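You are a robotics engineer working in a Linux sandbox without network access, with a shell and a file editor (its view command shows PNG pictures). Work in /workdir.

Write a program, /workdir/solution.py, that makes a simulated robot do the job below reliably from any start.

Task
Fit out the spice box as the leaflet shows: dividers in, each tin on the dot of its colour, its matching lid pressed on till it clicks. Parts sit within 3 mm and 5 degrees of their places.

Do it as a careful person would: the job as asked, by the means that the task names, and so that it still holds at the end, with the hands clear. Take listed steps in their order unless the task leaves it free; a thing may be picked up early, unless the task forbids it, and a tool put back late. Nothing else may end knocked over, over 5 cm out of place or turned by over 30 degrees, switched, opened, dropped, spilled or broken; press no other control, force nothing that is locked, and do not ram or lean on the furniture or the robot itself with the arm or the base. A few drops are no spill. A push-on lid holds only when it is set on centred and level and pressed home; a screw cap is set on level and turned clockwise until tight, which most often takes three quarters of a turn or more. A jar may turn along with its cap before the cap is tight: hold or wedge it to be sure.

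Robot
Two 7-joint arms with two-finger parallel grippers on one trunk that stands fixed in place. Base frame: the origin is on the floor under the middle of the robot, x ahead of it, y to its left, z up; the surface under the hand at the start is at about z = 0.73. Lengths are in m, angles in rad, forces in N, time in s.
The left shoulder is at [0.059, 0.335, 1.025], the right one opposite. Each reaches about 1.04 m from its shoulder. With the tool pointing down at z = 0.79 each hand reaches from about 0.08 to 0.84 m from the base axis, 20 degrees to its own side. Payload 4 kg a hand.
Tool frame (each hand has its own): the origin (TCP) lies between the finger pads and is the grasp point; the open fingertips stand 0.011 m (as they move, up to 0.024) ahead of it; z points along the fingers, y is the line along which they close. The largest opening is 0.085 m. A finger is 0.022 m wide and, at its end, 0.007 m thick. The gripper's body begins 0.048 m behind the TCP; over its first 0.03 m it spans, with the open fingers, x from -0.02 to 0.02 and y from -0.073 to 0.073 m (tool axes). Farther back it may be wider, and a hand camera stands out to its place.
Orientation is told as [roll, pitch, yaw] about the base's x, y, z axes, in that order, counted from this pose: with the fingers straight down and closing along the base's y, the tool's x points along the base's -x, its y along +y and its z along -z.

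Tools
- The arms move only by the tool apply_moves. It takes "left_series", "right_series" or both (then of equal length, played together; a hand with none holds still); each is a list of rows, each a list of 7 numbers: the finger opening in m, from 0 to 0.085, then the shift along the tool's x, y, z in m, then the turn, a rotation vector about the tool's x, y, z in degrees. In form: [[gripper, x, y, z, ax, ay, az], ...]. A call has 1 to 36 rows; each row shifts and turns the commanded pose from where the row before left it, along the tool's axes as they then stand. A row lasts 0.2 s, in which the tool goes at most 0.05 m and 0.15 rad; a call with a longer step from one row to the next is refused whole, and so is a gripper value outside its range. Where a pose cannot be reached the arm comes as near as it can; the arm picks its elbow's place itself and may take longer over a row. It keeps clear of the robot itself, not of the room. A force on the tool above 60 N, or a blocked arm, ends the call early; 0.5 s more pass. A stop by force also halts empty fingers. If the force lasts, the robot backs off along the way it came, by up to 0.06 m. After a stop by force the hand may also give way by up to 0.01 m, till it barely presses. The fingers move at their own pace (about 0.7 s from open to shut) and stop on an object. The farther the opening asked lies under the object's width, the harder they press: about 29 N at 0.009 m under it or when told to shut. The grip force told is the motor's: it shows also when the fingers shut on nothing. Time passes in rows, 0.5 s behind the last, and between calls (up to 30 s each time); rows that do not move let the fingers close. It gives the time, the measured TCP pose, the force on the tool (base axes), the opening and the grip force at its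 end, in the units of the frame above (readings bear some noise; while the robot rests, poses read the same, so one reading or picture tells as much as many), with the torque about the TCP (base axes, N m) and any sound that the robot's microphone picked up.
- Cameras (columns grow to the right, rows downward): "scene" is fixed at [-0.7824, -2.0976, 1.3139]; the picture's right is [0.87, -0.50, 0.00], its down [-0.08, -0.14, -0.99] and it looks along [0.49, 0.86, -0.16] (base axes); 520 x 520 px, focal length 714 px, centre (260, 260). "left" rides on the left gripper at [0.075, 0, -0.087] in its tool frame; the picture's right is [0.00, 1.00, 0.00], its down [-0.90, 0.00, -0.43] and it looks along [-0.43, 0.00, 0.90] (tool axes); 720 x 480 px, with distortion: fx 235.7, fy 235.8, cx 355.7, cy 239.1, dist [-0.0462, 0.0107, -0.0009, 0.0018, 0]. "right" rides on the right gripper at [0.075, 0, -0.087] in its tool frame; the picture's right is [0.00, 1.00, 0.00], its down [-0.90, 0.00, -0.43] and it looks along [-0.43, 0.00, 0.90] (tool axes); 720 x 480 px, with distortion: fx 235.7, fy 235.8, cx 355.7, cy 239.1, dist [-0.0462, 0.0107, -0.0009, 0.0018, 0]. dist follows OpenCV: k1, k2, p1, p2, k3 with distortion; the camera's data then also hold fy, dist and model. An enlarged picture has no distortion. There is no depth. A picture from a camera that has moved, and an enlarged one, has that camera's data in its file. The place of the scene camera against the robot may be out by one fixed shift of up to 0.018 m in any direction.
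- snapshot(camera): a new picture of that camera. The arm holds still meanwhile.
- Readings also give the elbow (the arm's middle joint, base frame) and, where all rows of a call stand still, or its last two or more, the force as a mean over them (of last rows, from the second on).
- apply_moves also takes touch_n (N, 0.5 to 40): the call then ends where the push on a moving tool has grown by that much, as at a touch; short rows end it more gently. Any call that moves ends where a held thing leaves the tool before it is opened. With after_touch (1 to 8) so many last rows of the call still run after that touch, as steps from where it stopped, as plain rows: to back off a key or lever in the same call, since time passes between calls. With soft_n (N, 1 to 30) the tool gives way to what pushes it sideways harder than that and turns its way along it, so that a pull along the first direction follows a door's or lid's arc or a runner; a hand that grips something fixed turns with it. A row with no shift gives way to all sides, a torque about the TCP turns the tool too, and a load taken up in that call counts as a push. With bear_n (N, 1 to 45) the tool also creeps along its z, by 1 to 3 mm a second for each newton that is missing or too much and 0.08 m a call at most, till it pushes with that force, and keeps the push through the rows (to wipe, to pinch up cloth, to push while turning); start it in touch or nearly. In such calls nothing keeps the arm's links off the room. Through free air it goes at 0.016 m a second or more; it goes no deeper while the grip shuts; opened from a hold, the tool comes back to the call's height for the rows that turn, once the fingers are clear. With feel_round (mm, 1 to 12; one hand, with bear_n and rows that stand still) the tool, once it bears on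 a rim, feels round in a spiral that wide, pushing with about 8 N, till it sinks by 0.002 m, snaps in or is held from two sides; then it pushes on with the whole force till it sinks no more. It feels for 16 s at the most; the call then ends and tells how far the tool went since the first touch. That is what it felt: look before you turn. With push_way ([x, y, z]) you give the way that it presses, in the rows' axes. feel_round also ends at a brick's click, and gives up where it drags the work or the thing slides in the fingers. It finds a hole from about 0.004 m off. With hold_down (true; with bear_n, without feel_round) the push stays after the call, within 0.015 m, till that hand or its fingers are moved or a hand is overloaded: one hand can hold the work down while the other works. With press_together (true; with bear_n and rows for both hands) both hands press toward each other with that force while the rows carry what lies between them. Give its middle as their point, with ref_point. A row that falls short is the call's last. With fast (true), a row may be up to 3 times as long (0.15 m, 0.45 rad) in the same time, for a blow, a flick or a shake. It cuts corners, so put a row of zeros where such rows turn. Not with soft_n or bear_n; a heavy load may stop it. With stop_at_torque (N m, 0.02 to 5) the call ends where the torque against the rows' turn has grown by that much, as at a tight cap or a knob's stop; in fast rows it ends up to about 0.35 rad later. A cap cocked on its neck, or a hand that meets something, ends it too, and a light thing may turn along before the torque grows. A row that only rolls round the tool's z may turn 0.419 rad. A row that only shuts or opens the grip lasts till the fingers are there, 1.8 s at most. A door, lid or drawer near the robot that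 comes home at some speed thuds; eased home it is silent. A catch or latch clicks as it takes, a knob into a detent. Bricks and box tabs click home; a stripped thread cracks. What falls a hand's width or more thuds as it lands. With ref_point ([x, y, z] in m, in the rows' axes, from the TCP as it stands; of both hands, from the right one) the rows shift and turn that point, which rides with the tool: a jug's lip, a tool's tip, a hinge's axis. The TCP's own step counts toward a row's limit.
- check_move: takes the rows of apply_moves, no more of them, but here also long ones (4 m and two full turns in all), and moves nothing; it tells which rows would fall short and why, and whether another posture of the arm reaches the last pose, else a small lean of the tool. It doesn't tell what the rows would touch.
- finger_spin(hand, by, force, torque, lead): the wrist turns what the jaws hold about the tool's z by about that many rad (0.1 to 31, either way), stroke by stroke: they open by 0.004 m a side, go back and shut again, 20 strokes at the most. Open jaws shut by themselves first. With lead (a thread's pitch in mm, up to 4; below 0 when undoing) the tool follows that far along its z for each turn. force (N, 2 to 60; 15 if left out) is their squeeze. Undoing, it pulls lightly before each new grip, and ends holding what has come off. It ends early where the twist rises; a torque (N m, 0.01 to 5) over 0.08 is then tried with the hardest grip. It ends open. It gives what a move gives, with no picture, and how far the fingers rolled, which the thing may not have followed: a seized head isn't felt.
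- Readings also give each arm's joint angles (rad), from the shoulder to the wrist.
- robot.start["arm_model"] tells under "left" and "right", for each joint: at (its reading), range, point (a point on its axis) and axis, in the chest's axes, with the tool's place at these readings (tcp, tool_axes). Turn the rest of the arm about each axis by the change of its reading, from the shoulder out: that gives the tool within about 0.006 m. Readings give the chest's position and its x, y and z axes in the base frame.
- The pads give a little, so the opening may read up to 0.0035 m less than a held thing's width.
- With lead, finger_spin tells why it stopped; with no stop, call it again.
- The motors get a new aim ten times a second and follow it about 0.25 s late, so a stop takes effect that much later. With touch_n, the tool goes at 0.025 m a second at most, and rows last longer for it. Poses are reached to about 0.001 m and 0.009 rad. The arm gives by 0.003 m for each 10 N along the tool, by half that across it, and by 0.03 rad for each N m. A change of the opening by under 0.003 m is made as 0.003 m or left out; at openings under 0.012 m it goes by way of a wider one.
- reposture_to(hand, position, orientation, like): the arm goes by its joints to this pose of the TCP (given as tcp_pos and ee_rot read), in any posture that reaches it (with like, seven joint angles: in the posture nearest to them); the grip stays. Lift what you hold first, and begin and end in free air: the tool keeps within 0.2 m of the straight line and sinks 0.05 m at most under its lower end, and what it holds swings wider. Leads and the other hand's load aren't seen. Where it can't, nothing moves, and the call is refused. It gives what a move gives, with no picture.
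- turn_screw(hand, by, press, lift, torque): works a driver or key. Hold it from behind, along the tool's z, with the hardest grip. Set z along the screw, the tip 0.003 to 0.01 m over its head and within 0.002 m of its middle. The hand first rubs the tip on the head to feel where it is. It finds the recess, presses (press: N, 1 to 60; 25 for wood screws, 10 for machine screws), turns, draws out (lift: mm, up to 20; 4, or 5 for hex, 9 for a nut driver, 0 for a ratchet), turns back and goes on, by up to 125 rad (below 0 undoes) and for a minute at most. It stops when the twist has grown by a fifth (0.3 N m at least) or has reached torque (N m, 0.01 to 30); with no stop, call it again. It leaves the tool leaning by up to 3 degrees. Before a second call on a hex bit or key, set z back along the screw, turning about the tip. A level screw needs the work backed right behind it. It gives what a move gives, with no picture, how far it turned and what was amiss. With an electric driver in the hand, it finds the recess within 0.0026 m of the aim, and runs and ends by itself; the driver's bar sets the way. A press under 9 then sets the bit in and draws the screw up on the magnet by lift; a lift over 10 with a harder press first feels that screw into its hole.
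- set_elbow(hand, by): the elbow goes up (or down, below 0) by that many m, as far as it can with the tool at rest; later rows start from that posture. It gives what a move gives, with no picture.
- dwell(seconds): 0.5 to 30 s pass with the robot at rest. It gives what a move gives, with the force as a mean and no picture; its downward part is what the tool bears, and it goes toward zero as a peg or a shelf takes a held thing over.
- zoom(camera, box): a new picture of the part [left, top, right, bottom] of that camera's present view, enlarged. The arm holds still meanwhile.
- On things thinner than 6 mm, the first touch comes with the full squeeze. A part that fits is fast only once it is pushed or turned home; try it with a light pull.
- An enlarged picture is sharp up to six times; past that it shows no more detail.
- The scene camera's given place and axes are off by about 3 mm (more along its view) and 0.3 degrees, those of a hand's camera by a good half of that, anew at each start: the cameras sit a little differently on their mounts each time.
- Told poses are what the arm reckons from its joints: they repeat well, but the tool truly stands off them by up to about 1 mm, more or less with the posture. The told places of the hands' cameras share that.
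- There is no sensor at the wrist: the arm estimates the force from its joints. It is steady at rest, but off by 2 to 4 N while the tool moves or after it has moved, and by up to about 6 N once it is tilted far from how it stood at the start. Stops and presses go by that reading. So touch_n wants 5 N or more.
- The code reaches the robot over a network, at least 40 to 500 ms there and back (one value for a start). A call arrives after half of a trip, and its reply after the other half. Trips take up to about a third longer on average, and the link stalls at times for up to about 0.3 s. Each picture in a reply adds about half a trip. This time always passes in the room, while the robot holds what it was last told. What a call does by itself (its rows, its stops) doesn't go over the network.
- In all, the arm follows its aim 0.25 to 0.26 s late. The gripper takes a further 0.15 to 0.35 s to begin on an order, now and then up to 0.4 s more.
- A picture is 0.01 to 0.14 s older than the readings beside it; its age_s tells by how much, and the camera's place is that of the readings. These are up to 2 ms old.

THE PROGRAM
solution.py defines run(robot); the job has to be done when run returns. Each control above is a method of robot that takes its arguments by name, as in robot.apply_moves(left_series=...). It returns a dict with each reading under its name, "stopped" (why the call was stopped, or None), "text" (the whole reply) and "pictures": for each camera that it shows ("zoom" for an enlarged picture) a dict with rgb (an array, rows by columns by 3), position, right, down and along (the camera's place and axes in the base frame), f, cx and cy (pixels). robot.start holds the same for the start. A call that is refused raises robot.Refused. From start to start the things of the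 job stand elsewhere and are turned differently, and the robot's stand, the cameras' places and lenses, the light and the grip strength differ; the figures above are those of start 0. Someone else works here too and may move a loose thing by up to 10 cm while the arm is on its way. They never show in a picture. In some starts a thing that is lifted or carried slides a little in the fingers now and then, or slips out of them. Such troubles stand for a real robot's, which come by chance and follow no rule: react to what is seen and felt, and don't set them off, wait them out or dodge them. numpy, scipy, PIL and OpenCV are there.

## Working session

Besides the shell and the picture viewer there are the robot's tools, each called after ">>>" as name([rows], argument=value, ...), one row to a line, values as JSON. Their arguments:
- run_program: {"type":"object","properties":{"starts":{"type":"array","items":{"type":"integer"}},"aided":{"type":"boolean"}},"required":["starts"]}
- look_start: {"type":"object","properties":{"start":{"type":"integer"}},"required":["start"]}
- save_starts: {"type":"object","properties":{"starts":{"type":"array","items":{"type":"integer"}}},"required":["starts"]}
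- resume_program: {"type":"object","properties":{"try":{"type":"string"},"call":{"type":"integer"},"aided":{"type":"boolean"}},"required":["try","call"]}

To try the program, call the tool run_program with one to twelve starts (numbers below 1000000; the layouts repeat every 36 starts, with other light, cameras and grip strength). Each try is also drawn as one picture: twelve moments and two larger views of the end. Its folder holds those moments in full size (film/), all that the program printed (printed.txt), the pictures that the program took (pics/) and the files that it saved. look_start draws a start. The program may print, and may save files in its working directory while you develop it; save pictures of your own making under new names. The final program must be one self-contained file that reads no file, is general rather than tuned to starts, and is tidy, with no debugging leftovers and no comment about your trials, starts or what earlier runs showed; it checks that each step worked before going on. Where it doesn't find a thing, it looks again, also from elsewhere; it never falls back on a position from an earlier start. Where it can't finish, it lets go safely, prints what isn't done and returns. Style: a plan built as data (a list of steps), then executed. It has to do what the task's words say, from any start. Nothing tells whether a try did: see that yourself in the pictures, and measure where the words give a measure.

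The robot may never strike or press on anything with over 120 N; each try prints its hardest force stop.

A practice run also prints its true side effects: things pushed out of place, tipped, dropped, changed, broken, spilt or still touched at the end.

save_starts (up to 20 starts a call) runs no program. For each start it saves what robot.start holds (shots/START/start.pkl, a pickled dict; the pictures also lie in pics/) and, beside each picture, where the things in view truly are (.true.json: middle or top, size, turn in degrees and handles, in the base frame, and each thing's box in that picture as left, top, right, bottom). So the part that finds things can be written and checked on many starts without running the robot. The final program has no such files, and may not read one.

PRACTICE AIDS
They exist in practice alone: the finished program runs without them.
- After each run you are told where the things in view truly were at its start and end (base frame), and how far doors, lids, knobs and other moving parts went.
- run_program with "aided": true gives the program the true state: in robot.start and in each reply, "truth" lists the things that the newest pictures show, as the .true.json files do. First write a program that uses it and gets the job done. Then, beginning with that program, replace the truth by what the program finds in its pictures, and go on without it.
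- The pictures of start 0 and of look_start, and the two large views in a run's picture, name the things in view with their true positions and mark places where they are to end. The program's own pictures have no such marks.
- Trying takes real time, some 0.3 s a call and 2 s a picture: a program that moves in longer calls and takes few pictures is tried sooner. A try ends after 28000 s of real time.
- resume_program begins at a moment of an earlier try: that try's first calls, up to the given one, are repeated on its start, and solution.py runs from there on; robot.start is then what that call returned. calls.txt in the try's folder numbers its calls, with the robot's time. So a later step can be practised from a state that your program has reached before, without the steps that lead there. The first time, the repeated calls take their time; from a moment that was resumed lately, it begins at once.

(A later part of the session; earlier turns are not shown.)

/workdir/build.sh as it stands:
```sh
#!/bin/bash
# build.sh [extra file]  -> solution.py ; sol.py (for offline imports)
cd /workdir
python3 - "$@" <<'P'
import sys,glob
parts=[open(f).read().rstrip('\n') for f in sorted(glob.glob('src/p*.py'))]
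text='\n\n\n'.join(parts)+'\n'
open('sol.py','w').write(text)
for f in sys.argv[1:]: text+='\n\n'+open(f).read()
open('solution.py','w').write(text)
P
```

```bash
cd /workdir && cat src/p1_geometry.py src/p2_vision.py
```

```text
"""Fits out the spice box: dividers in, each tin on its dot, each lid pressed on.

The left hand does the work and looks with its own camera; the right hand only helps to stand up
a divider that lies flat.  Lengths are in m, angles in rad, places in the robot's base frame.
"""
import functools
import itertools
import math
from dataclasses import dataclass, field

import cv2
import numpy as np
from scipy import ndimage
from scipy.optimize import linear_sum_assignment
from scipy.spatial.transform import Rotation

MM = 0.001
DEG = math.pi / 180
UP = np.array([0.0, 0.0, 1.0])
SIGNS = np.array([-1, 1])

# ---------------------------------------------------------------- the kit

TABLE_Z = 0.73
WORK_AREA = (0.20, 1.00, -0.26, 0.96)               # x from, x to, y from, y to

SIZES = {kind: np.array(size) * MM for kind, size in {
    "box": (248, 132, 48), "rack": (267, 115, 20), "long": (231, 8, 32), "short": (115, 8, 32),
    "tin": (42, 42, 58), "lid": (48.2, 48.2, 13.5)}.items()}
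DIVIDERS = ("long", "short")
ROUND = ("tin", "lid")
BOX_FLOOR = -8 * MM                                 # in the frame of the box; every frame is at its thing's middle
BOX_WALL = 12 * MM
CELL_PITCH = 58 * MM
DOT_RADIUS = 17 * MM
RACK_FLOOR = 8 * MM
NOTCH_WIDTH = 9 * MM
LID_ABOVE_TIN = 3.7 * MM                            # once it has clicked
LID_SNAP = 1.2 * MM                                 # how far it sinks as it clicks

# Middle of each dot in the box's frame, in the leaflet's order: the back row, then the front row.
DOTS = {colour: np.array([x, y]) * CELL_PITCH for colour, x, y in [
    ("blue", 1.5, 0.5), ("green", 0.5, 0.5), ("yellow", -0.5, 0.5), ("red", -1.5, 0.5),
    ("purple", 1.5, -0.5), ("white", 0.5, -0.5), ("black", -0.5, -0.5), ("orange", -1.5, -0.5)]}

# Tints, as View.tint gives them: lightness, red against blue, green against both.
PAINTS = {"red": (-0.65, 0.68, -0.49), "yellow": (-0.35, 1.05, 0.43), "green": (-0.65, -0.38, 0.47),
          "blue": (-0.70, -1.10, -0.13), "orange": (-0.55, 1.00, -0.03), "black": (-1.15, -0.30, -0.06),
          "white": (0.10, -0.29, -0.05), "purple": (-0.55, -0.50, -0.57)}
SPICES = {"red": (-0.62, 0.67, -0.25), "yellow": (-0.07, 0.30, 0.07), "green": (-0.57, 0.03, 0.28),
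          "blue": (0.37, -0.34, -0.06), "orange": (-0.35, 1.11, 0.29), "black": (-0.94, -0.18, -0.06),
          "white": (0.15, -0.03, 0.01), "purple": (-0.53, 0.64, -0.01)}
WOOD = (-0.10, 0.19, 0.035)
TINTS = {"box": (-0.60, 0.22, -0.11), "rack": (-0.75, -0.35, -0.06), "long": WOOD, "short": WOOD}


# ---------------------------------------------------------------- poses and shapes

def wrap(angle):
    return (angle + math.pi) % (2 * math.pi) - math.pi


def turn(roll=0.0, pitch=0.0, yaw=0.0):
    return Rotation.from_euler("xyz", [roll, pitch, yaw]).as_matrix()


class Pose:
    """A frame: its origin p and its axes, the columns of R."""

    def __init__(self, p=(0, 0, 0), R=np.eye(3)):
        self.p, self.R = np.array(p, float), np.array(R, float)

    def __matmul__(self, other):
        return Pose(self(other.p), self.R @ other.R)

    def __call__(self, points):
        return np.asarray(points) @ self.R.T + self.p

    def inverse(self):
        return Pose(-self.R.T @ self.p, self.R.T)

    @property
    def yaw(self):
        return math.atan2(self.R[1, 0], self.R[0, 0])

    @property
    def tilt(self):
        return math.acos(np.clip(self.R[2, 2], -1, 1))

    def shifted(self, shift):
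        return Pose(self.p + shift, self.R)

    def nudged(self, step):
        """Shifted along, and turned about, its own axes."""
        return self @ Pose(step[:3], Rotation.from_rotvec(step[3:]).as_matrix())


@dataclass
class Edges:
    """Points on the edges of a thing; each is in sight when one of the two faces beside it is."""
    points: np.ndarray
    tangents: np.ndarray
    faces: np.ndarray
    tags: np.ndarray

    def __add__(self, other):
        return Edges(*(np.concatenate(pair) for pair in zip(vars(self).values(), vars(other).values())))

    def __getitem__(self, chosen):
        return Edges(*(column[chosen] for column in vars(self).values()))

    def moved(self, pose):
        return Edges(pose(self.points), self.tangents @ pose.R.T, self.faces @ pose.R.T, self.tags)


def joined(pieces):
    return sum(pieces[1:], pieces[0])


def ring(radius, z, tag="", slopes=(90, 90), middle=(0, 0), count=72):
    """A level circle between two faces that look outward, and upward by these slopes in degrees."""
    angles = np.arange(count) * 2 * math.pi / count
    outward = np.column_stack([np.cos(angles), np.sin(angles), np.zeros(count)])
    faces = np.stack([math.cos(slope * DEG) * outward + math.sin(slope * DEG) * UP for slope in slopes], axis=1)
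    return Edges(outward * radius + [*middle, z], np.cross(UP, outward), faces, np.full(count, tag))


def line(start, end, faces, tag, spacing):
    start, end = np.array(start, float), np.array(end, float)
    length = np.linalg.norm(end - start)
    count = max(3, round(length / spacing))
    places = np.linspace(1.5 * MM, length - 1.5 * MM, count)[:, None]
    way = (end - start) / length
    return Edges(start + places * way, np.tile(way, (count, 1)), np.tile(np.array(faces, float), (count, 1, 1)),
                 np.full(count, tag))


def divider_edges(kind):
    """The long divider has three notches in its top, a short one has one notch in its foot."""
    x, y, z = SIZES[kind] / 2
    notched = 1 if kind == "long" else -1
    notches = np.array([-1, 0, 1] if kind == "long" else [0]) * CELL_PITCH
    stops = np.sort(np.r_[-x, notches - NOTCH_WIDTH / 2, notches + NOTCH_WIDTH / 2, x]).reshape(-1, 2)
    pieces = []
    for level, spans in ((notched, stops), (-notched, [(-x, x)])):
        for span in spans:
            for side in (-1, 1):
                pieces.append(line((span[0], side * y, level * z), (span[1], side * y, level * z),
                                   [level * UP, (0, side, 0)], "top" if level > 0 else "foot", 5 * MM))
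            for at, way in zip(span, (-1, 1)):
                tag, depth = ("end", 0) if abs(at) == x else ("notch", z)
                wall = -UP if tag == "notch" and level < 0 else (way, 0, 0)
                pieces.append(line((at, -y, level * z), (at, y, level * z), [level * UP, wall], tag, MM))
                if level == notched:
                    for side in (-1, 1):
                        pieces.append(line((at, side * y, level * z), (at, side * y, level * (depth - z)),
                                           [wall, (0, side, 0)], tag, 3 * MM))
    return joined(pieces)


def rim_edges(kind):
    x, y, z = SIZES[kind] / 2
    corners = np.array([(x, y, z), (-x, y, z), (-x, -y, z), (x, -y, z), (x, y, z)])
    return joined([line(a, b, [UP, UP], tag, 5 * MM) for a, b, tag in zip(corners, corners[1:], ("top", "end") * 2)])


def box_edges():
    dots = [ring(DOT_RADIUS, BOX_FLOOR + 0.4 * MM, "dot", middle=dot, count=40) for dot in DOTS.values()]
    return joined([rim_edges("box"), *dots])


def tin_edges():
    radius, _, top = SIZES["tin"] / 2
    return joined([ring(radius - 1.6 * MM, top, "top"), ring(radius, top - 1.1 * MM, "top", (55, 0)),
                   ring(radius, top - 12.5 * MM, "label", (0, 0)), ring(radius, 3 * MM - top, "label", (0, 0))])


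def lid_edges():
    radius, _, top = SIZES["lid"] / 2
    return joined([ring(radius, top - 0.4 * MM, "top", (90, 0)), ring(radius, top - 3.1 * MM, "seam", (0, 0)),
                   ring(radius, -top, "foot", (0, -90))])


SHAPES = {"box": box_edges(), "rack": rim_edges("rack"), "long": divider_edges("long"),
          "short": divider_edges("short"), "tin": tin_edges(), "lid": lid_edges()}


@dataclass
class Block:
    """A solid cuboid, or a cylinder about its z."""
    pose: Pose
    half: np.ndarray
    round: bool = False

    def gap(self, points):
        """How far points lie outside it; below zero inside."""
        local = np.abs(self.pose.inverse()(points))
        if self.round:
            local = np.stack([np.hypot(local[..., 0], local[..., 1]), 0 * local[..., 1], local[..., 2]], axis=-1)
        beyond = local - self.half
        return np.linalg.norm(np.maximum(beyond, 0), axis=-1) + np.minimum(beyond.max(-1), 0)

    def hides(self, eye, points, margin=MM):
        start, half = self.pose.inverse()(eye), self.half + margin
        way = self.pose.inverse()(points) - start + 1e-9
        ends = np.sort([(-half - start) / way, (half - start) / way], axis=0)
        enter, leave = ends[0].max(-1), np.minimum(ends[1].min(-1), 1 - 3 * margin / np.linalg.norm(way, axis=-1))
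        if not self.round:
            return enter < leave
        nearest = np.clip(-way[:, :2] @ start[:2] / np.sum(way[:, :2] ** 2, axis=1), enter, leave)
        return (enter < leave) & (np.linalg.norm(start[:2] + nearest[:, None] * way[:, :2], axis=1) < half[0])

    def corners(self):
        if self.round:
            return self.pose(np.vstack([ring(self.half[0], z, count=16).points for z in self.half[2] * SIGNS]))
        return self.pose(self.half * list(itertools.product(SIGNS, repeat=3)))


@dataclass(eq=False)
class Thing:
    kind: str
    pose: Pose
    colour: str = ""

    def __str__(self):
        return f"{self.kind} divider" if self.kind in DIVIDERS else f"{self.colour} {self.kind}".strip()

    @property
    def body(self):
        return Block(self.pose, SIZES[self.kind] / 2, self.kind in ROUND)

    def blocks(self):
        """What is solid of it: of the box, its four walls."""
        if self.kind != "box":
            return [self.body]
        half = SIZES["box"] / 2
        return [Block(self.pose @ Pose(sign * axis * (half - BOX_WALL / 2)), np.where(axis, BOX_WALL / 2, half))
                for axis in np.eye(3)[:2] for sign in SIGNS]


# ---------------------------------------------------------------- the hand

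SHOULDER = np.array([0.06, 0.33, 1.025])
WRIST_TO_TCP = 0.3095
WRIST_RANGE = (0.26, 0.715)
WRIST_TURN = 150 * DEG
TURN_STEP = 0.11
TOOL_DOWN = np.diag([-1.0, 1.0, -1.0])
CAMERA_IN_TOOL = Pose([0.075, 0, -0.0865], np.column_stack([(0, 1, 0), (-0.9028, 0, -0.4301), (-0.4301, 0, 0.9028)]))
FULL_OPENING = 0.085
FINGER_WIDTH = 22 * MM
BODY_BEHIND_TCP = 52 * MM


def fingertip(opening):
    """How far the fingertips stand ahead of the TCP: they swing forward as they close."""
    return math.sqrt(0.0575 ** 2 - (opening / 2 - 0.0057) ** 2) - 0.033


def finger_thickness(behind_tip):
    return np.interp(behind_tip, np.array([0, 17, 20, 36, 46, 70]) * MM, np.array([7.5, 8, 13, 17, 32, 55]) * MM)


@functools.lru_cache
def hand_outline(opening):
    """Points on the outside of the fingers, the gripper, the wrist and the camera, in the tool's frame."""
    fingers = [(x * (FINGER_WIDTH / 2 if behind < 0.04 else 0.02), side * y, fingertip(opening) - behind)
               for behind in np.array([0, 9, 17, 20, 28, 36, 46, 58, 70]) * MM
               for y in (opening / 2, min(opening / 2 + finger_thickness(behind), 0.073))
               for x in (-1, -0.5, 0, 0.5, 1) for side in SIGNS]
    camera = list(itertools.product((0.05, 0.075, 0.10), (-0.03, 0, 0.03), (-0.07, -0.11)))
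    return np.vstack([fingers, camera, *(ring(0.045, -back, count=12).points for back in (0.08, 0.14, 0.2, 0.3))])
# ---------------------------------------------------------------- pictures

def tints(rgb):
    """Log lightness, red against blue and green against both: shade changes the first alone."""
    r, g, b = np.moveaxis(np.log(np.asarray(rgb, np.float32) + 8), -1, 0)
    return np.stack([(r + g + b) / 3, r - b, g - (r + b) / 2], axis=-1)


def sample(image, pixels):
    flat = np.asarray(pixels, np.float32).reshape(-1, 2)
    padded = np.resize(flat, (len(flat) // 1024 + 1, 1024, 2))
    values = cv2.remap(image, padded, None, cv2.INTER_LINEAR, borderMode=cv2.BORDER_REPLICATE)
    return values.reshape(-1, *image.shape[2:])[:len(flat)].reshape(*np.shape(pixels)[:-1], *image.shape[2:])


@dataclass
class Optics:
    """What is learnt about the hand's camera: how it truly sits, and how the table top looks in it."""
    mount: Pose = field(default_factory=Pose)
    table: np.ndarray = field(default_factory=lambda: np.zeros(3, np.float32))


class Lens:
    """A camera at some pose, on a hand that is open by so much."""

    def __init__(self, data, told, opening, optics):
        self.data, self.told, self.opening, self.optics = data, told, opening, optics
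        self.tool, self.load = told @ CAMERA_IN_TOOL.inverse(), None
        self.height, self.width = data["rgb"].shape[:2]

    @property
    def eye(self):
        return self.told(self.optics.mount.p)

    def project(self, points, mount=None):
        """Pixels and depths of points."""
        data = self.data
        x, y, z = np.moveaxis((self.told @ (mount or self.optics.mount)).inverse()(points), -1, 0)
        z = np.maximum(z, MM)
        x, y = x / z, y / z
        if "dist" in data:
            k1, k2, p1, p2, k3 = data["dist"]
            r2 = x * x + y * y
            gain = 1 + r2 * (k1 + r2 * (k2 + r2 * k3))
            x, y = (x * gain + 2 * p1 * x * y + p2 * (r2 + 2 * x * x),
                    y * gain + 2 * p2 * x * y + p1 * (r2 + 2 * y * y))
        return np.stack([data["cx"] + data["f"] * x, data["cy"] + data.get("fy", data["f"]) * y], axis=-1), z

    def sees(self, points, margin=2 * MM):
        """Which points lie in the picture and are not behind the hand or its load."""
        pixels, _ = self.project(points)
        seen = (pixels > 3).all(-1) & (pixels < [self.width - 4, self.height - 4]).all(-1)
        eye = CAMERA_IN_TOOL.p
        rays = self.tool.inverse()(points) - eye
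        for face in (FINGER_WIDTH / 2 + margin, -FINGER_WIDTH / 2 - margin):
            share = (face - eye[0]) / np.minimum(rays[..., 0], -1e-6)
            aside = np.abs(rays[..., 1] * share) - self.opening / 2
            ahead = eye[2] + rays[..., 2] * share
            behind = fingertip(self.opening) - ahead
            width = np.where(behind > 0.032, np.inf, finger_thickness(behind) + 3 * margin)
            on_finger = (behind > -margin) & (aside > -margin) & (aside < width)
            seen &= (share > 1) | ~(on_finger | (ahead < -BODY_BEHIND_TCP))
        if self.load:
            seen &= ~self.load.hides(self.eye, np.reshape(points, (-1, 3)), margin).reshape(seen.shape)
        return seen


class View(Lens):
    """A picture with its camera."""

    def __init__(self, picture, opening, optics):
        axes = Rotation.from_matrix(np.column_stack([picture["right"], picture["down"], picture["along"]]))
        super().__init__(picture, Pose(picture["position"], axes.as_matrix()), opening, optics)
        self.smooth = cv2.GaussianBlur(picture["rgb"].astype(np.float32), (0, 0), 0.8 if "dist" in picture else 1.2)
        opponents = cv2.transform(self.smooth, np.array([[1 / 3, 1 / 3, 1 / 3], [1, 0, -1], [-0.7, 1.4, -0.7]]))
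        self.slopes = [cv2.Sobel(opponents, -1, dx, 1 - dx, scale=1 / 8) for dx in (1, 0)]
        self.level = cv2.GaussianBlur(opponents[..., 0], (0, 0), 3) + 25

    def tint(self, points):
        """The tint at these points against that of the table top."""
        return tints(sample(self.smooth, self.project(points)[0])) - self.optics.table


def mismatch(tint, wanted):
    """How far tints lie from a wanted one; shade and gloss count little."""
    return np.linalg.norm((tint - np.asarray(wanted, np.float32)) * np.float32([0.35, 0.7, 1.3]), axis=-1)


# ---------------------------------------------------------------- fitting edges to pictures

class Profiles:
    """How strong an edge a view shows at each offset across each edge point of a thing that is in sight."""

    def __init__(self, view, edges, pose, reach, blocks=()):
        points = pose(edges.points)
        rays = view.eye - points
        rays /= np.linalg.norm(rays, axis=1, keepdims=True)
        shown = (np.einsum("nfk,nk->nf", edges.faces @ pose.R.T, rays).max(1) > 0.12) & view.sees(points)
        shown &= np.abs(np.sum(edges.tangents @ pose.R.T * rays, 1)) < 0.97
        for block in blocks:
            shown &= ~block.hides(view.eye, points)
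        self.view, self.edges = view, edges[shown]
        self.pixels, depth = view.project(points[shown])
        along = view.project(pose(self.edges.points + MM * self.edges.tangents))[0] - self.pixels
        along /= np.linalg.norm(along, axis=1, keepdims=True)
        self.across = along[:, ::-1] * [1, -1]
        self.pixel = depth / view.data["f"]
        self.grain = float(np.median(self.pixel)) if shown.any() else MM
        reach = max(reach, 2.5 * self.grain)
        self.offsets = np.linspace(-reach, reach, 2 * int(min(reach / (0.6 * self.grain), 100)) + 1)
        places = self.pixels[:, None] + (self.across / self.pixel[:, None])[:, None] * self.offsets[:, None]
        gx, gy = (sample(slope, places) for slope in view.slopes)
        ax, ay = along.T[:, :, None, None]
        slope = np.linalg.norm(gx * ay - gy * ax, axis=-1) - 0.7 * np.linalg.norm(gx * ax + gy * ay, axis=-1)
        slope = np.maximum(slope, 0) / sample(view.level, self.pixels)[:, None]
        self.strength = slope / (slope + 0.03)

    def shifts(self, pose, mount=None):
        """How far each edge point moves across its edge when the thing takes another pose."""
        pixels, _ = self.view.project(pose(self.edges.points), mount)
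        return np.sum((pixels - self.pixels) * self.across, 1) * self.pixel

    def peaks(self):
        """Offset and strength of the best edge near each point."""
        s = self.strength
        middle = s[:, 1:-1]
        crest = np.where((middle >= s[:, :-2]) & (middle > s[:, 2:]), middle, 0)
        best = np.argmax(crest * (1 - 0.6 * (self.offsets[1:-1] / self.offsets[-1]) ** 2), axis=1)
        rows = np.arange(len(s))
        a, b, c = (s[rows, best + k] for k in range(3))
        fine = np.clip((a - c) / np.minimum(2 * (a - 2 * b + c), -1e-9), -0.5, 0.5)
        return self.offsets[best + 1] + fine * (self.offsets[1] - self.offsets[0]), crest[rows, best]

    def hits(self):
        """How well the picture bears out each point, from 0 to 1."""
        offset, strength = self.peaks()
        return (np.abs(offset) < max(0.5 * MM, 1.1 * self.grain)) * np.clip((strength - 0.15) / 0.2, 0, 1)


@dataclass
class Fit:
    pose: Pose
    profiles: list

    def hits(self, tag=None):
        return np.concatenate([np.zeros(0)] + [each.hits()[each.edges.tags == (tag or each.edges.tags)]
                                               for each in self.profiles])

    def support(self, tag=None):
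        """The share of the edge points in sight (of those with this tag) that the pictures bear out."""
        hits = self.hits(tag)
        return hits.sum() / max(len(hits), 5)

    def sure(self):
        return self.support() > 0.5 and all(self.support(tag) > 0.3 for tag in ("top", "end") if len(self.hits(tag)) > 5)


def search(profiles, pose, span, rounds):
    """The nudge within the span that lays the most edge points on edges, from coarse to fine."""
    free = np.flatnonzero(span)
    rates = [np.column_stack([each.shifts(pose.nudged(0.01 * span * np.eye(6)[k])) / 0.01 for k in free])
             for each in profiles]
    random = np.random.default_rng(0)
    tries = np.vstack([np.zeros(len(free)), random.uniform(-1, 1, (400 * len(free), len(free)))])
    for spread in 0.2 * 0.5 ** np.arange(rounds):
        score = -0.02 * np.mean(tries ** 2, axis=1) * sum(len(rate) for rate in rates)
        for each, rate in zip(profiles, rates):
            step, count = each.offsets[1] - each.offsets[0], len(each.offsets)
            blur = 0.4 * spread * each.offsets[-1] / step
            wide = ndimage.gaussian_filter1d(ndimage.maximum_filter1d(each.strength, 2 * int(blur) + 1), 0.7 * blur)
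            index = np.clip(np.rint(tries @ rate.T / step).astype(int) + count // 2, 0, count - 1)
            score += wide[np.arange(len(rate)), index].sum(1)
        best = tries[np.argsort(-score)[:20]]
        tries = np.clip(np.vstack([best, np.repeat(best, 40, 0) + random.normal(0, spread / 2, (800, len(free)))]), -1, 1)
    step = np.zeros(6)
    step[free] = best[0] * span[free]
    return pose.nudged(step)


def polish(profiles, pose, span, mount_span=np.zeros(6)):
    """The pose, and the camera's mount if it is given a span, that best fit the nearest edges."""
    spans = np.r_[span, mount_span]
    free = np.flatnonzero(spans)
    mount = profiles[0].view.optics.mount
    seat = np.r_[np.zeros(6), mount.p, Rotation.from_matrix(mount.R).as_rotvec()]

    def unpack(values):
        step = seat.copy()
        step[free] += values * spans[free]
        return pose.nudged(step[:6]), Pose(step[6:9], Rotation.from_rotvec(step[9:]).as_matrix())

    offsets, strengths = np.hstack([each.peaks() for each in profiles])
    trust = strengths / np.concatenate([np.full(len(each.pixels), 0.06 * MM + 0.25 * each.grain) for each in profiles])
    shifts = np.array([np.concatenate([each.shifts(*unpack(values)) for each in profiles])
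                       for values in 0.01 * np.eye(len(free) + 1, len(free), -1)])
    rates, wanted = (shifts[1:] - shifts[0]) / 0.01 * trust, (offsets - shifts[0]) * trust
    values = np.zeros(len(free))
    for leeway in np.maximum(30 * 0.6 ** np.arange(14), 1):
        weighted = rates / (1 + ((values @ rates - wanted) / leeway) ** 2)
        values = np.linalg.solve(weighted @ rates.T + np.eye(len(free)), weighted @ wanted - seat[free] / spans[free])
    return unpack(values)


def fit(views, edges, pose, span, others=(), passes=2):
    """Fits edges, partly hidden by other things, to the views, nudging the pose by about the span at most."""
    span = np.array(span, float)
    extent = np.abs(edges.points - edges.points.mean(0)).max()
    blocks = [block for thing in others for block in thing.blocks() if block.gap(pose.p) < extent + 0.1]

    def read(reach):
        profiles = [Profiles(view, edges, pose, reach, blocks) for view in views]
        return [each for each in profiles if len(each.pixels) > 3]

    sweep = span * np.repeat([1, extent], 3)
    for scale in 0.4 ** np.arange(passes if sweep.max() > MM else 0):
        profiles = read(scale * (np.linalg.norm(sweep[:3]) + sweep[3:].max()))
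        if profiles:
            pose = search(profiles, pose, scale * span * (sweep > MM), rounds=4)
    for _ in range(2):
        profiles = read(0.7 * MM)
        if profiles:
            pose, _ = polish(profiles, pose, span)
    return Fit(pose, read(MM))


def level_span(pose, along, across, yaw=0.0):
    """The span, in its own axes, of a thing that rests on something level."""
    upward = np.abs(pose.R[2]) > 0.7
    return np.r_[np.where(upward, 0, [along, across, across]), np.where(upward, yaw, 0)]
```

```bash
cd /workdir && cat src/p3_scene.py; cat ls.sh; ./build.sh dbg.py
```

```text
# ---------------------------------------------------------------- finding things on the table

def grid(area, cell, z):
    xs, ys = np.arange(area[0], area[1], cell), np.arange(area[2], area[3], cell)
    return np.stack(np.broadcast_arrays(xs[:, None], ys[None, :], z), axis=-1)


def table_tint(views):
    """The tint of the bare table top: the middle one of those that look like light wood."""
    points = grid(WORK_AREA, 0.01, TABLE_Z).reshape(-1, 3)
    tint = np.vstack([view.tint(points[view.sees(points)]) + view.optics.table for view in views])
    return np.median(tint[(np.abs(tint[:, 1] - 0.4) < 0.3) & (np.abs(tint[:, 2] - 0.07) < 0.1)], axis=0)


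def best_views(views, point, count=4):
    return sorted((view for view in views if view.sees(point)), key=lambda view: np.linalg.norm(view.eye - point))[:count]


def misfit(views, points, wanted, others=()):
    """How far the tint at these points, where they are in sight, lies from each of the wanted ones."""
    shown = [np.zeros((0, 3))]
    for view in views:
        seen = view.sees(points)
        for block in (block for thing in others for block in thing.blocks()):
            seen &= ~block.hides(view.eye, points)
        shown.append(view.tint(points)[seen])
    shown = np.vstack(shown)
    return mismatch(np.median(shown, axis=0), wanted) if len(shown) else np.ones(np.shape(wanted)[:-1])


class Chart:
    """What the views agree on at one height: the tint, and the edges as strength and twice their direction."""
    CELL = 2 * MM

    def __init__(self, views, z):
        self.points = grid(WORK_AREA, self.CELL, z)
        weight = np.full(self.points.shape[:2], 1e-3, np.float32)
        edges, tints_seen = np.zeros(weight.shape, np.complex64), np.zeros(self.points.shape, np.float32)
        for view in views:
            reach = 1.3 * (view.eye[2] - z)
            limits = np.add.outer(view.eye[:2] - WORK_AREA[::2], reach * SIGNS) / self.CELL
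            patch = tuple(slice(*limit) for limit in np.maximum(limits, 0).astype(int))
            points = self.points[patch]
            tint = view.tint(points)
            slope = (cv2.Sobel(tint, -1, 0, 1) + 1j * cv2.Sobel(tint, -1, 1, 0)) * np.float32([1, 1.5, 2]) / 8
            edge = np.sum(slope ** 2, axis=-1)
            steepness = np.sqrt(np.abs(edge)) + 1e-6
            trust = view.sees(points) * np.clip(1.2 - np.linalg.norm((points - view.eye)[..., :2], axis=-1) / reach, 0, 1)
            edges[patch] += trust * edge / steepness / (steepness + 0.05)
            tints_seen[patch] += trust[..., None] * tint
            weight[patch] += trust
        self.edges, self.tint = edges / (weight + 0.3), tints_seen / weight[..., None]

    def mean_over(self, layer, spots, weights):
        """At each cell, the weighted mean of a layer over spots that are given about it as complex numbers."""
        size = int(np.abs(spots).max() / self.CELL) + 1
        kernel = np.zeros((2 * size + 1, 2 * size + 1), np.float32)
        np.add.at(kernel, tuple(np.rint(part / self.CELL).astype(int) + size for part in (spots.real, spots.imag)), weights)
        return cv2.filter2D(np.ascontiguousarray(layer), -1, kernel / len(spots), borderType=cv2.BORDER_CONSTANT)

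    def match(self, outline, normals):
        return sum(self.mean_over(part(self.edges), outline, part(normals ** 2)) for part in (np.real, np.imag))

    def peaks(self, score, count):
        best = (score == ndimage.maximum_filter(score, 12)) & (score > 0.15)
        return [tuple(cell) for cell in np.argwhere(best)[np.argsort(-score[best])[:count]]]

    def circles(self, radius, count):
        normals = np.exp(2j * math.pi * np.arange(120) / 120)
        score = self.match(radius * normals, normals)
        return [(score[cell], Pose(self.points[cell])) for cell in self.peaks(score, count)]

    def rectangles(self, length, width, wanted, count):
        along, across = (np.arange(-size / 2, size / 2, MM) for size in (length, width))
        outline = np.r_[along + 0.5j * width, along - 0.5j * width, 1j * across + length / 2, 1j * across - length / 2]
        normals = np.r_[np.full(2 * len(along), 1j), np.ones(2 * len(across))]
        inside = outline - 3 * MM * np.sign((outline / normals).real) * normals
        off_tint = np.minimum(mismatch(self.tint, wanted), 0.4).astype(np.float32)
        score, yaws = np.zeros((2, *self.edges.shape), np.float32)
        for yaw in np.arange(0, math.pi, 3 * self.CELL / length):
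            way = np.exp(1j * yaw)
            found = self.match(outline * way, normals * way) - self.mean_over(off_tint, inside * way, 1)
            yaws[found > score] = yaw
            score = np.maximum(score, found)
        return [(score[cell], Pose(self.points[cell], turn(yaw=yaws[cell]))) for cell in self.peaks(score, count)]


def find_block(views, kind):
    """Likely poses of the box or the rack."""
    length, width, height = SIZES[kind]
    return [top.shifted(-height / 2 * UP)
            for _, top in Chart(views, TABLE_Z + height).rectangles(length, width, TINTS[kind], 3)]


def dot_misfit(views, box):
    """How far the tints on the floor of the box lie from the leaflet's."""
    spot = ring(DOT_RADIUS / 2, BOX_FLOOR, count=8).points
    return np.mean([misfit(views, box.pose(spot + [*dot, 0]), PAINTS[colour], [box]) for colour, dot in DOTS.items()])


BOX_SPAN = np.array([6 * MM, 6 * MM, 8 * MM, 0, 0, 2 * DEG])       # with height left free: the camera's is not yet known


def find_box(views, before=None):
    """The box, either way round as its dots tell, or else as it was before."""
    for pose in find_block(views, "box"):
        near = best_views(views, pose.p)
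        if any(fit([view], SHAPES["box"], pose, BOX_SPAN, [Thing("box", pose)], passes=3).sure() for view in near):
            either_way = [Thing("box", pose @ Pose(R=turn(yaw=yaw))) for yaw in (0, math.pi)]
            if before:
                return min(either_way, key=lambda box: abs(wrap(box.pose.yaw - before.pose.yaw)))
            return min(either_way, key=lambda box: dot_misfit(near, box))
    return None


def calibrate(views, box):
    """Learns from views of the box, taken with the hand turned several ways, how the camera truly sits."""
    span, mount_span = level_span(box.pose, 5 * MM, 5 * MM, 2 * DEG), np.repeat([0.5 * MM, 0.02 * DEG], 3)
    fits = [fit([view], SHAPES["box"], box.pose, BOX_SPAN, [box], passes=3) for view in views]
    profiles = [each for found in fits if found.sure() for each in found.profiles]
    if len(profiles) < 3:
        return False
    for _ in range(3):
        box.pose, views[0].optics.mount = polish(profiles, box.pose, span, mount_span)
        profiles = [Profiles(view, SHAPES["box"], box.pose, MM, box.blocks()) for view in views]
    return True


def colour_misfits(views, thing, others=()):
    """How badly each colour suits a tin or a lid."""
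    radius, _, top = SIZES[thing.kind] / 2
    face = thing.pose(np.vstack([ring(radius * share, top, count=12).points for share in (0.3, 0.5, 0.7)]))
    paints, spices = ([table[colour] for colour in DOTS] for table in (PAINTS, SPICES))
    if thing.kind == "lid":
        return dict(zip(DOTS, misfit(views, face, paints, others)))
    label = thing.pose(np.vstack([ring(radius, z * MM, count=24).points for z in (-18, -4, 8)]))
    return dict(zip(DOTS, 0.6 * misfit(views, label, paints, [thing, *others]) + 0.4 * misfit(views, face, spices, others)))


def overlaps(thing, others):
    return any(one.body.gap(two.pose(0.8 * SHAPES[two.kind].points)).min() < 0
               for other in others if other.kind != "rack" for one, two in ((thing, other), (other, thing)))


def find_round(views, kind, colours, others):
    """The tins or lids of these colours that stand on the table."""
    radius, _, top = SIZES[kind] / 2
    if not colours:
        return []
    found, costs = [], []
    for score, pose in Chart(views, TABLE_Z + 2 * top - MM).circles(radius, len(colours) + 8):
        pose = pose.shifted((MM - top) * UP)
        if score < LEAST_SCORE[kind] or overlaps(Thing(kind, pose), others + found):
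            continue
        near = best_views(views, pose.p)
        fitted = fit(near, SHAPES[kind], pose, level_span(pose, 4 * MM, 4 * MM), others)
        found.append(Thing(kind, fitted.pose))
        misfits = colour_misfits(near, found[-1], others)
        costs.append([2 * misfits[colour] + 2 - score - fitted.support() for colour in colours])
        DEBUG.append((kind, fitted.pose.p, score, fitted.support("top"), fitted.support(), min(misfits.values()), min(costs[-1])))
    costs = np.minimum(np.reshape(costs, (len(found), len(colours))), 1.6)
    return [Thing(kind, found[row].pose, colours[column])
            for row, column in zip(*linear_sum_assignment(costs)) if costs[row, column] < 1.6]


def in_rack(point, others):
    return any(thing.kind == "rack" and thing.body.gap([*point[:2], thing.pose.p[2]]) < -8 * MM for thing in others)


def find_dividers(views, kind, count, others):
    """Dividers that stand on the table or in the rack, or else lie flat."""
    length, thickness, height = SIZES[kind]
    rated, found = [], []
    for foot, tall, rolls in ((RACK_FLOOR, height, [0]), (0, height, [0]), (0, thickness, SIGNS * math.pi / 2)):
        if sum(merit > SURE_MERIT for merit, _ in found) == count:
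            break
        for score, top in Chart(views, TABLE_Z + foot + tall).rectangles(length, height + thickness - tall, WOOD, 3 + 2 * count):
            pose = top.shifted(-tall / 2 * UP)
            if score < LEAST_SCORE[kind] or in_rack(pose.p, others) != bool(foot) or overlaps(Thing(kind, pose), others):
                continue
            for roll in rolls:
                guess = pose @ Pose(R=turn(roll))
                span = level_span(guess, 6 * MM, 9 * MM, 6 * MM / length)
                fitted = fit(best_views(views, pose.p), SHAPES[kind], guess, span, others)
                merit = np.mean([score] + [fitted.support(tag) for tag in ("top", "end", "end", "notch")])
                rated.append((merit, Thing(kind, fitted.pose)))
                DEBUG.append((kind, fitted.pose.p, score, roll, [fitted.support(t) for t in ("top", "foot", "end", "notch")], merit))
        found = []
        for merit, thing in sorted(rated, key=lambda pair: -pair[0]):
            if merit > LEAST_MERIT and len(found) < count and not overlaps(thing, [other for _, other in found]):
                found.append((merit, thing))
    return [thing for _, thing in found]


class Clutter:
    """The room taken by what is neither bare table nor a known thing, as the views bound it."""
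    CELL = 8 * MM
    AREA = (0.15, 1.10, -0.40, 1.00)

    def __init__(self, views, things):
        points = np.stack([grid(self.AREA, self.CELL, TABLE_Z + (level + 0.5) * self.CELL) for level in range(24)], axis=2)
        seen, free = np.zeros((2, *points.shape[:3]))
        for view in views:
            tint = tints(view.smooth) - view.optics.table
            known = ((np.abs(tint[..., 1]) < 0.2) & (np.abs(tint[..., 2]) < 0.06)).astype(np.uint8)
            for thing in things:
                pixels, _ = view.project(Block(thing.pose, thing.body.half + 4 * MM, thing.body.round).corners())
                cv2.fillConvexPoly(known, cv2.convexHull(np.clip(pixels, -2000, 2000).astype(np.int32)), 1)
            known = cv2.morphologyEx(known, cv2.MORPH_CLOSE, np.ones((5, 5)))
            near = np.linalg.norm((points - view.eye)[..., :2], axis=-1) < 2 * (view.eye[2] - points[..., 2])
            near[near] = view.sees(points[near])
            seen[near] += 1
            free[near] += sample(known, view.project(points[near])[0])
        taken = np.logical_and.accumulate((seen > 0) & (free <= 0.3 * seen), axis=2)
        self.unseen = seen[..., 0] == 0
        self.room = (ndimage.distance_transform_edt(~taken) - 0.5) * self.CELL

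    def gap(self, points):
        cells = (points - [*self.AREA[::2], TABLE_Z + self.CELL / 2]) / self.CELL
        above = np.maximum(cells[..., 2] - self.room.shape[2], 0) * self.CELL
        return ndimage.map_coordinates(self.room, np.moveaxis(cells, -1, 0), order=1, mode="nearest") + above


LEAST_SCORE = {"lid": 0.56, "tin": 0.4, "long": 0.3, "short": 0.3}
LEAST_MERIT, SURE_MERIT = 0.45, 0.6
DEBUG = []
#!/bin/bash
# summary of logs
for d in "$@"; do L=$d/log.txt; echo "## $d snaps=$(grep -c 'heard: snap' $L) $(grep 'end;' $L) worst=$(grep MISPLACED $L | grep -v divider | awk '{print $6}' | sort -n | tail -1)"; grep -E "SETB|NEWS|MOVED|park|wiggle|shift|hand_over|found False" $L | grep -v "heard: snap'\]" | cut -c1-${W:-200} | head -${N:-8}; done
```

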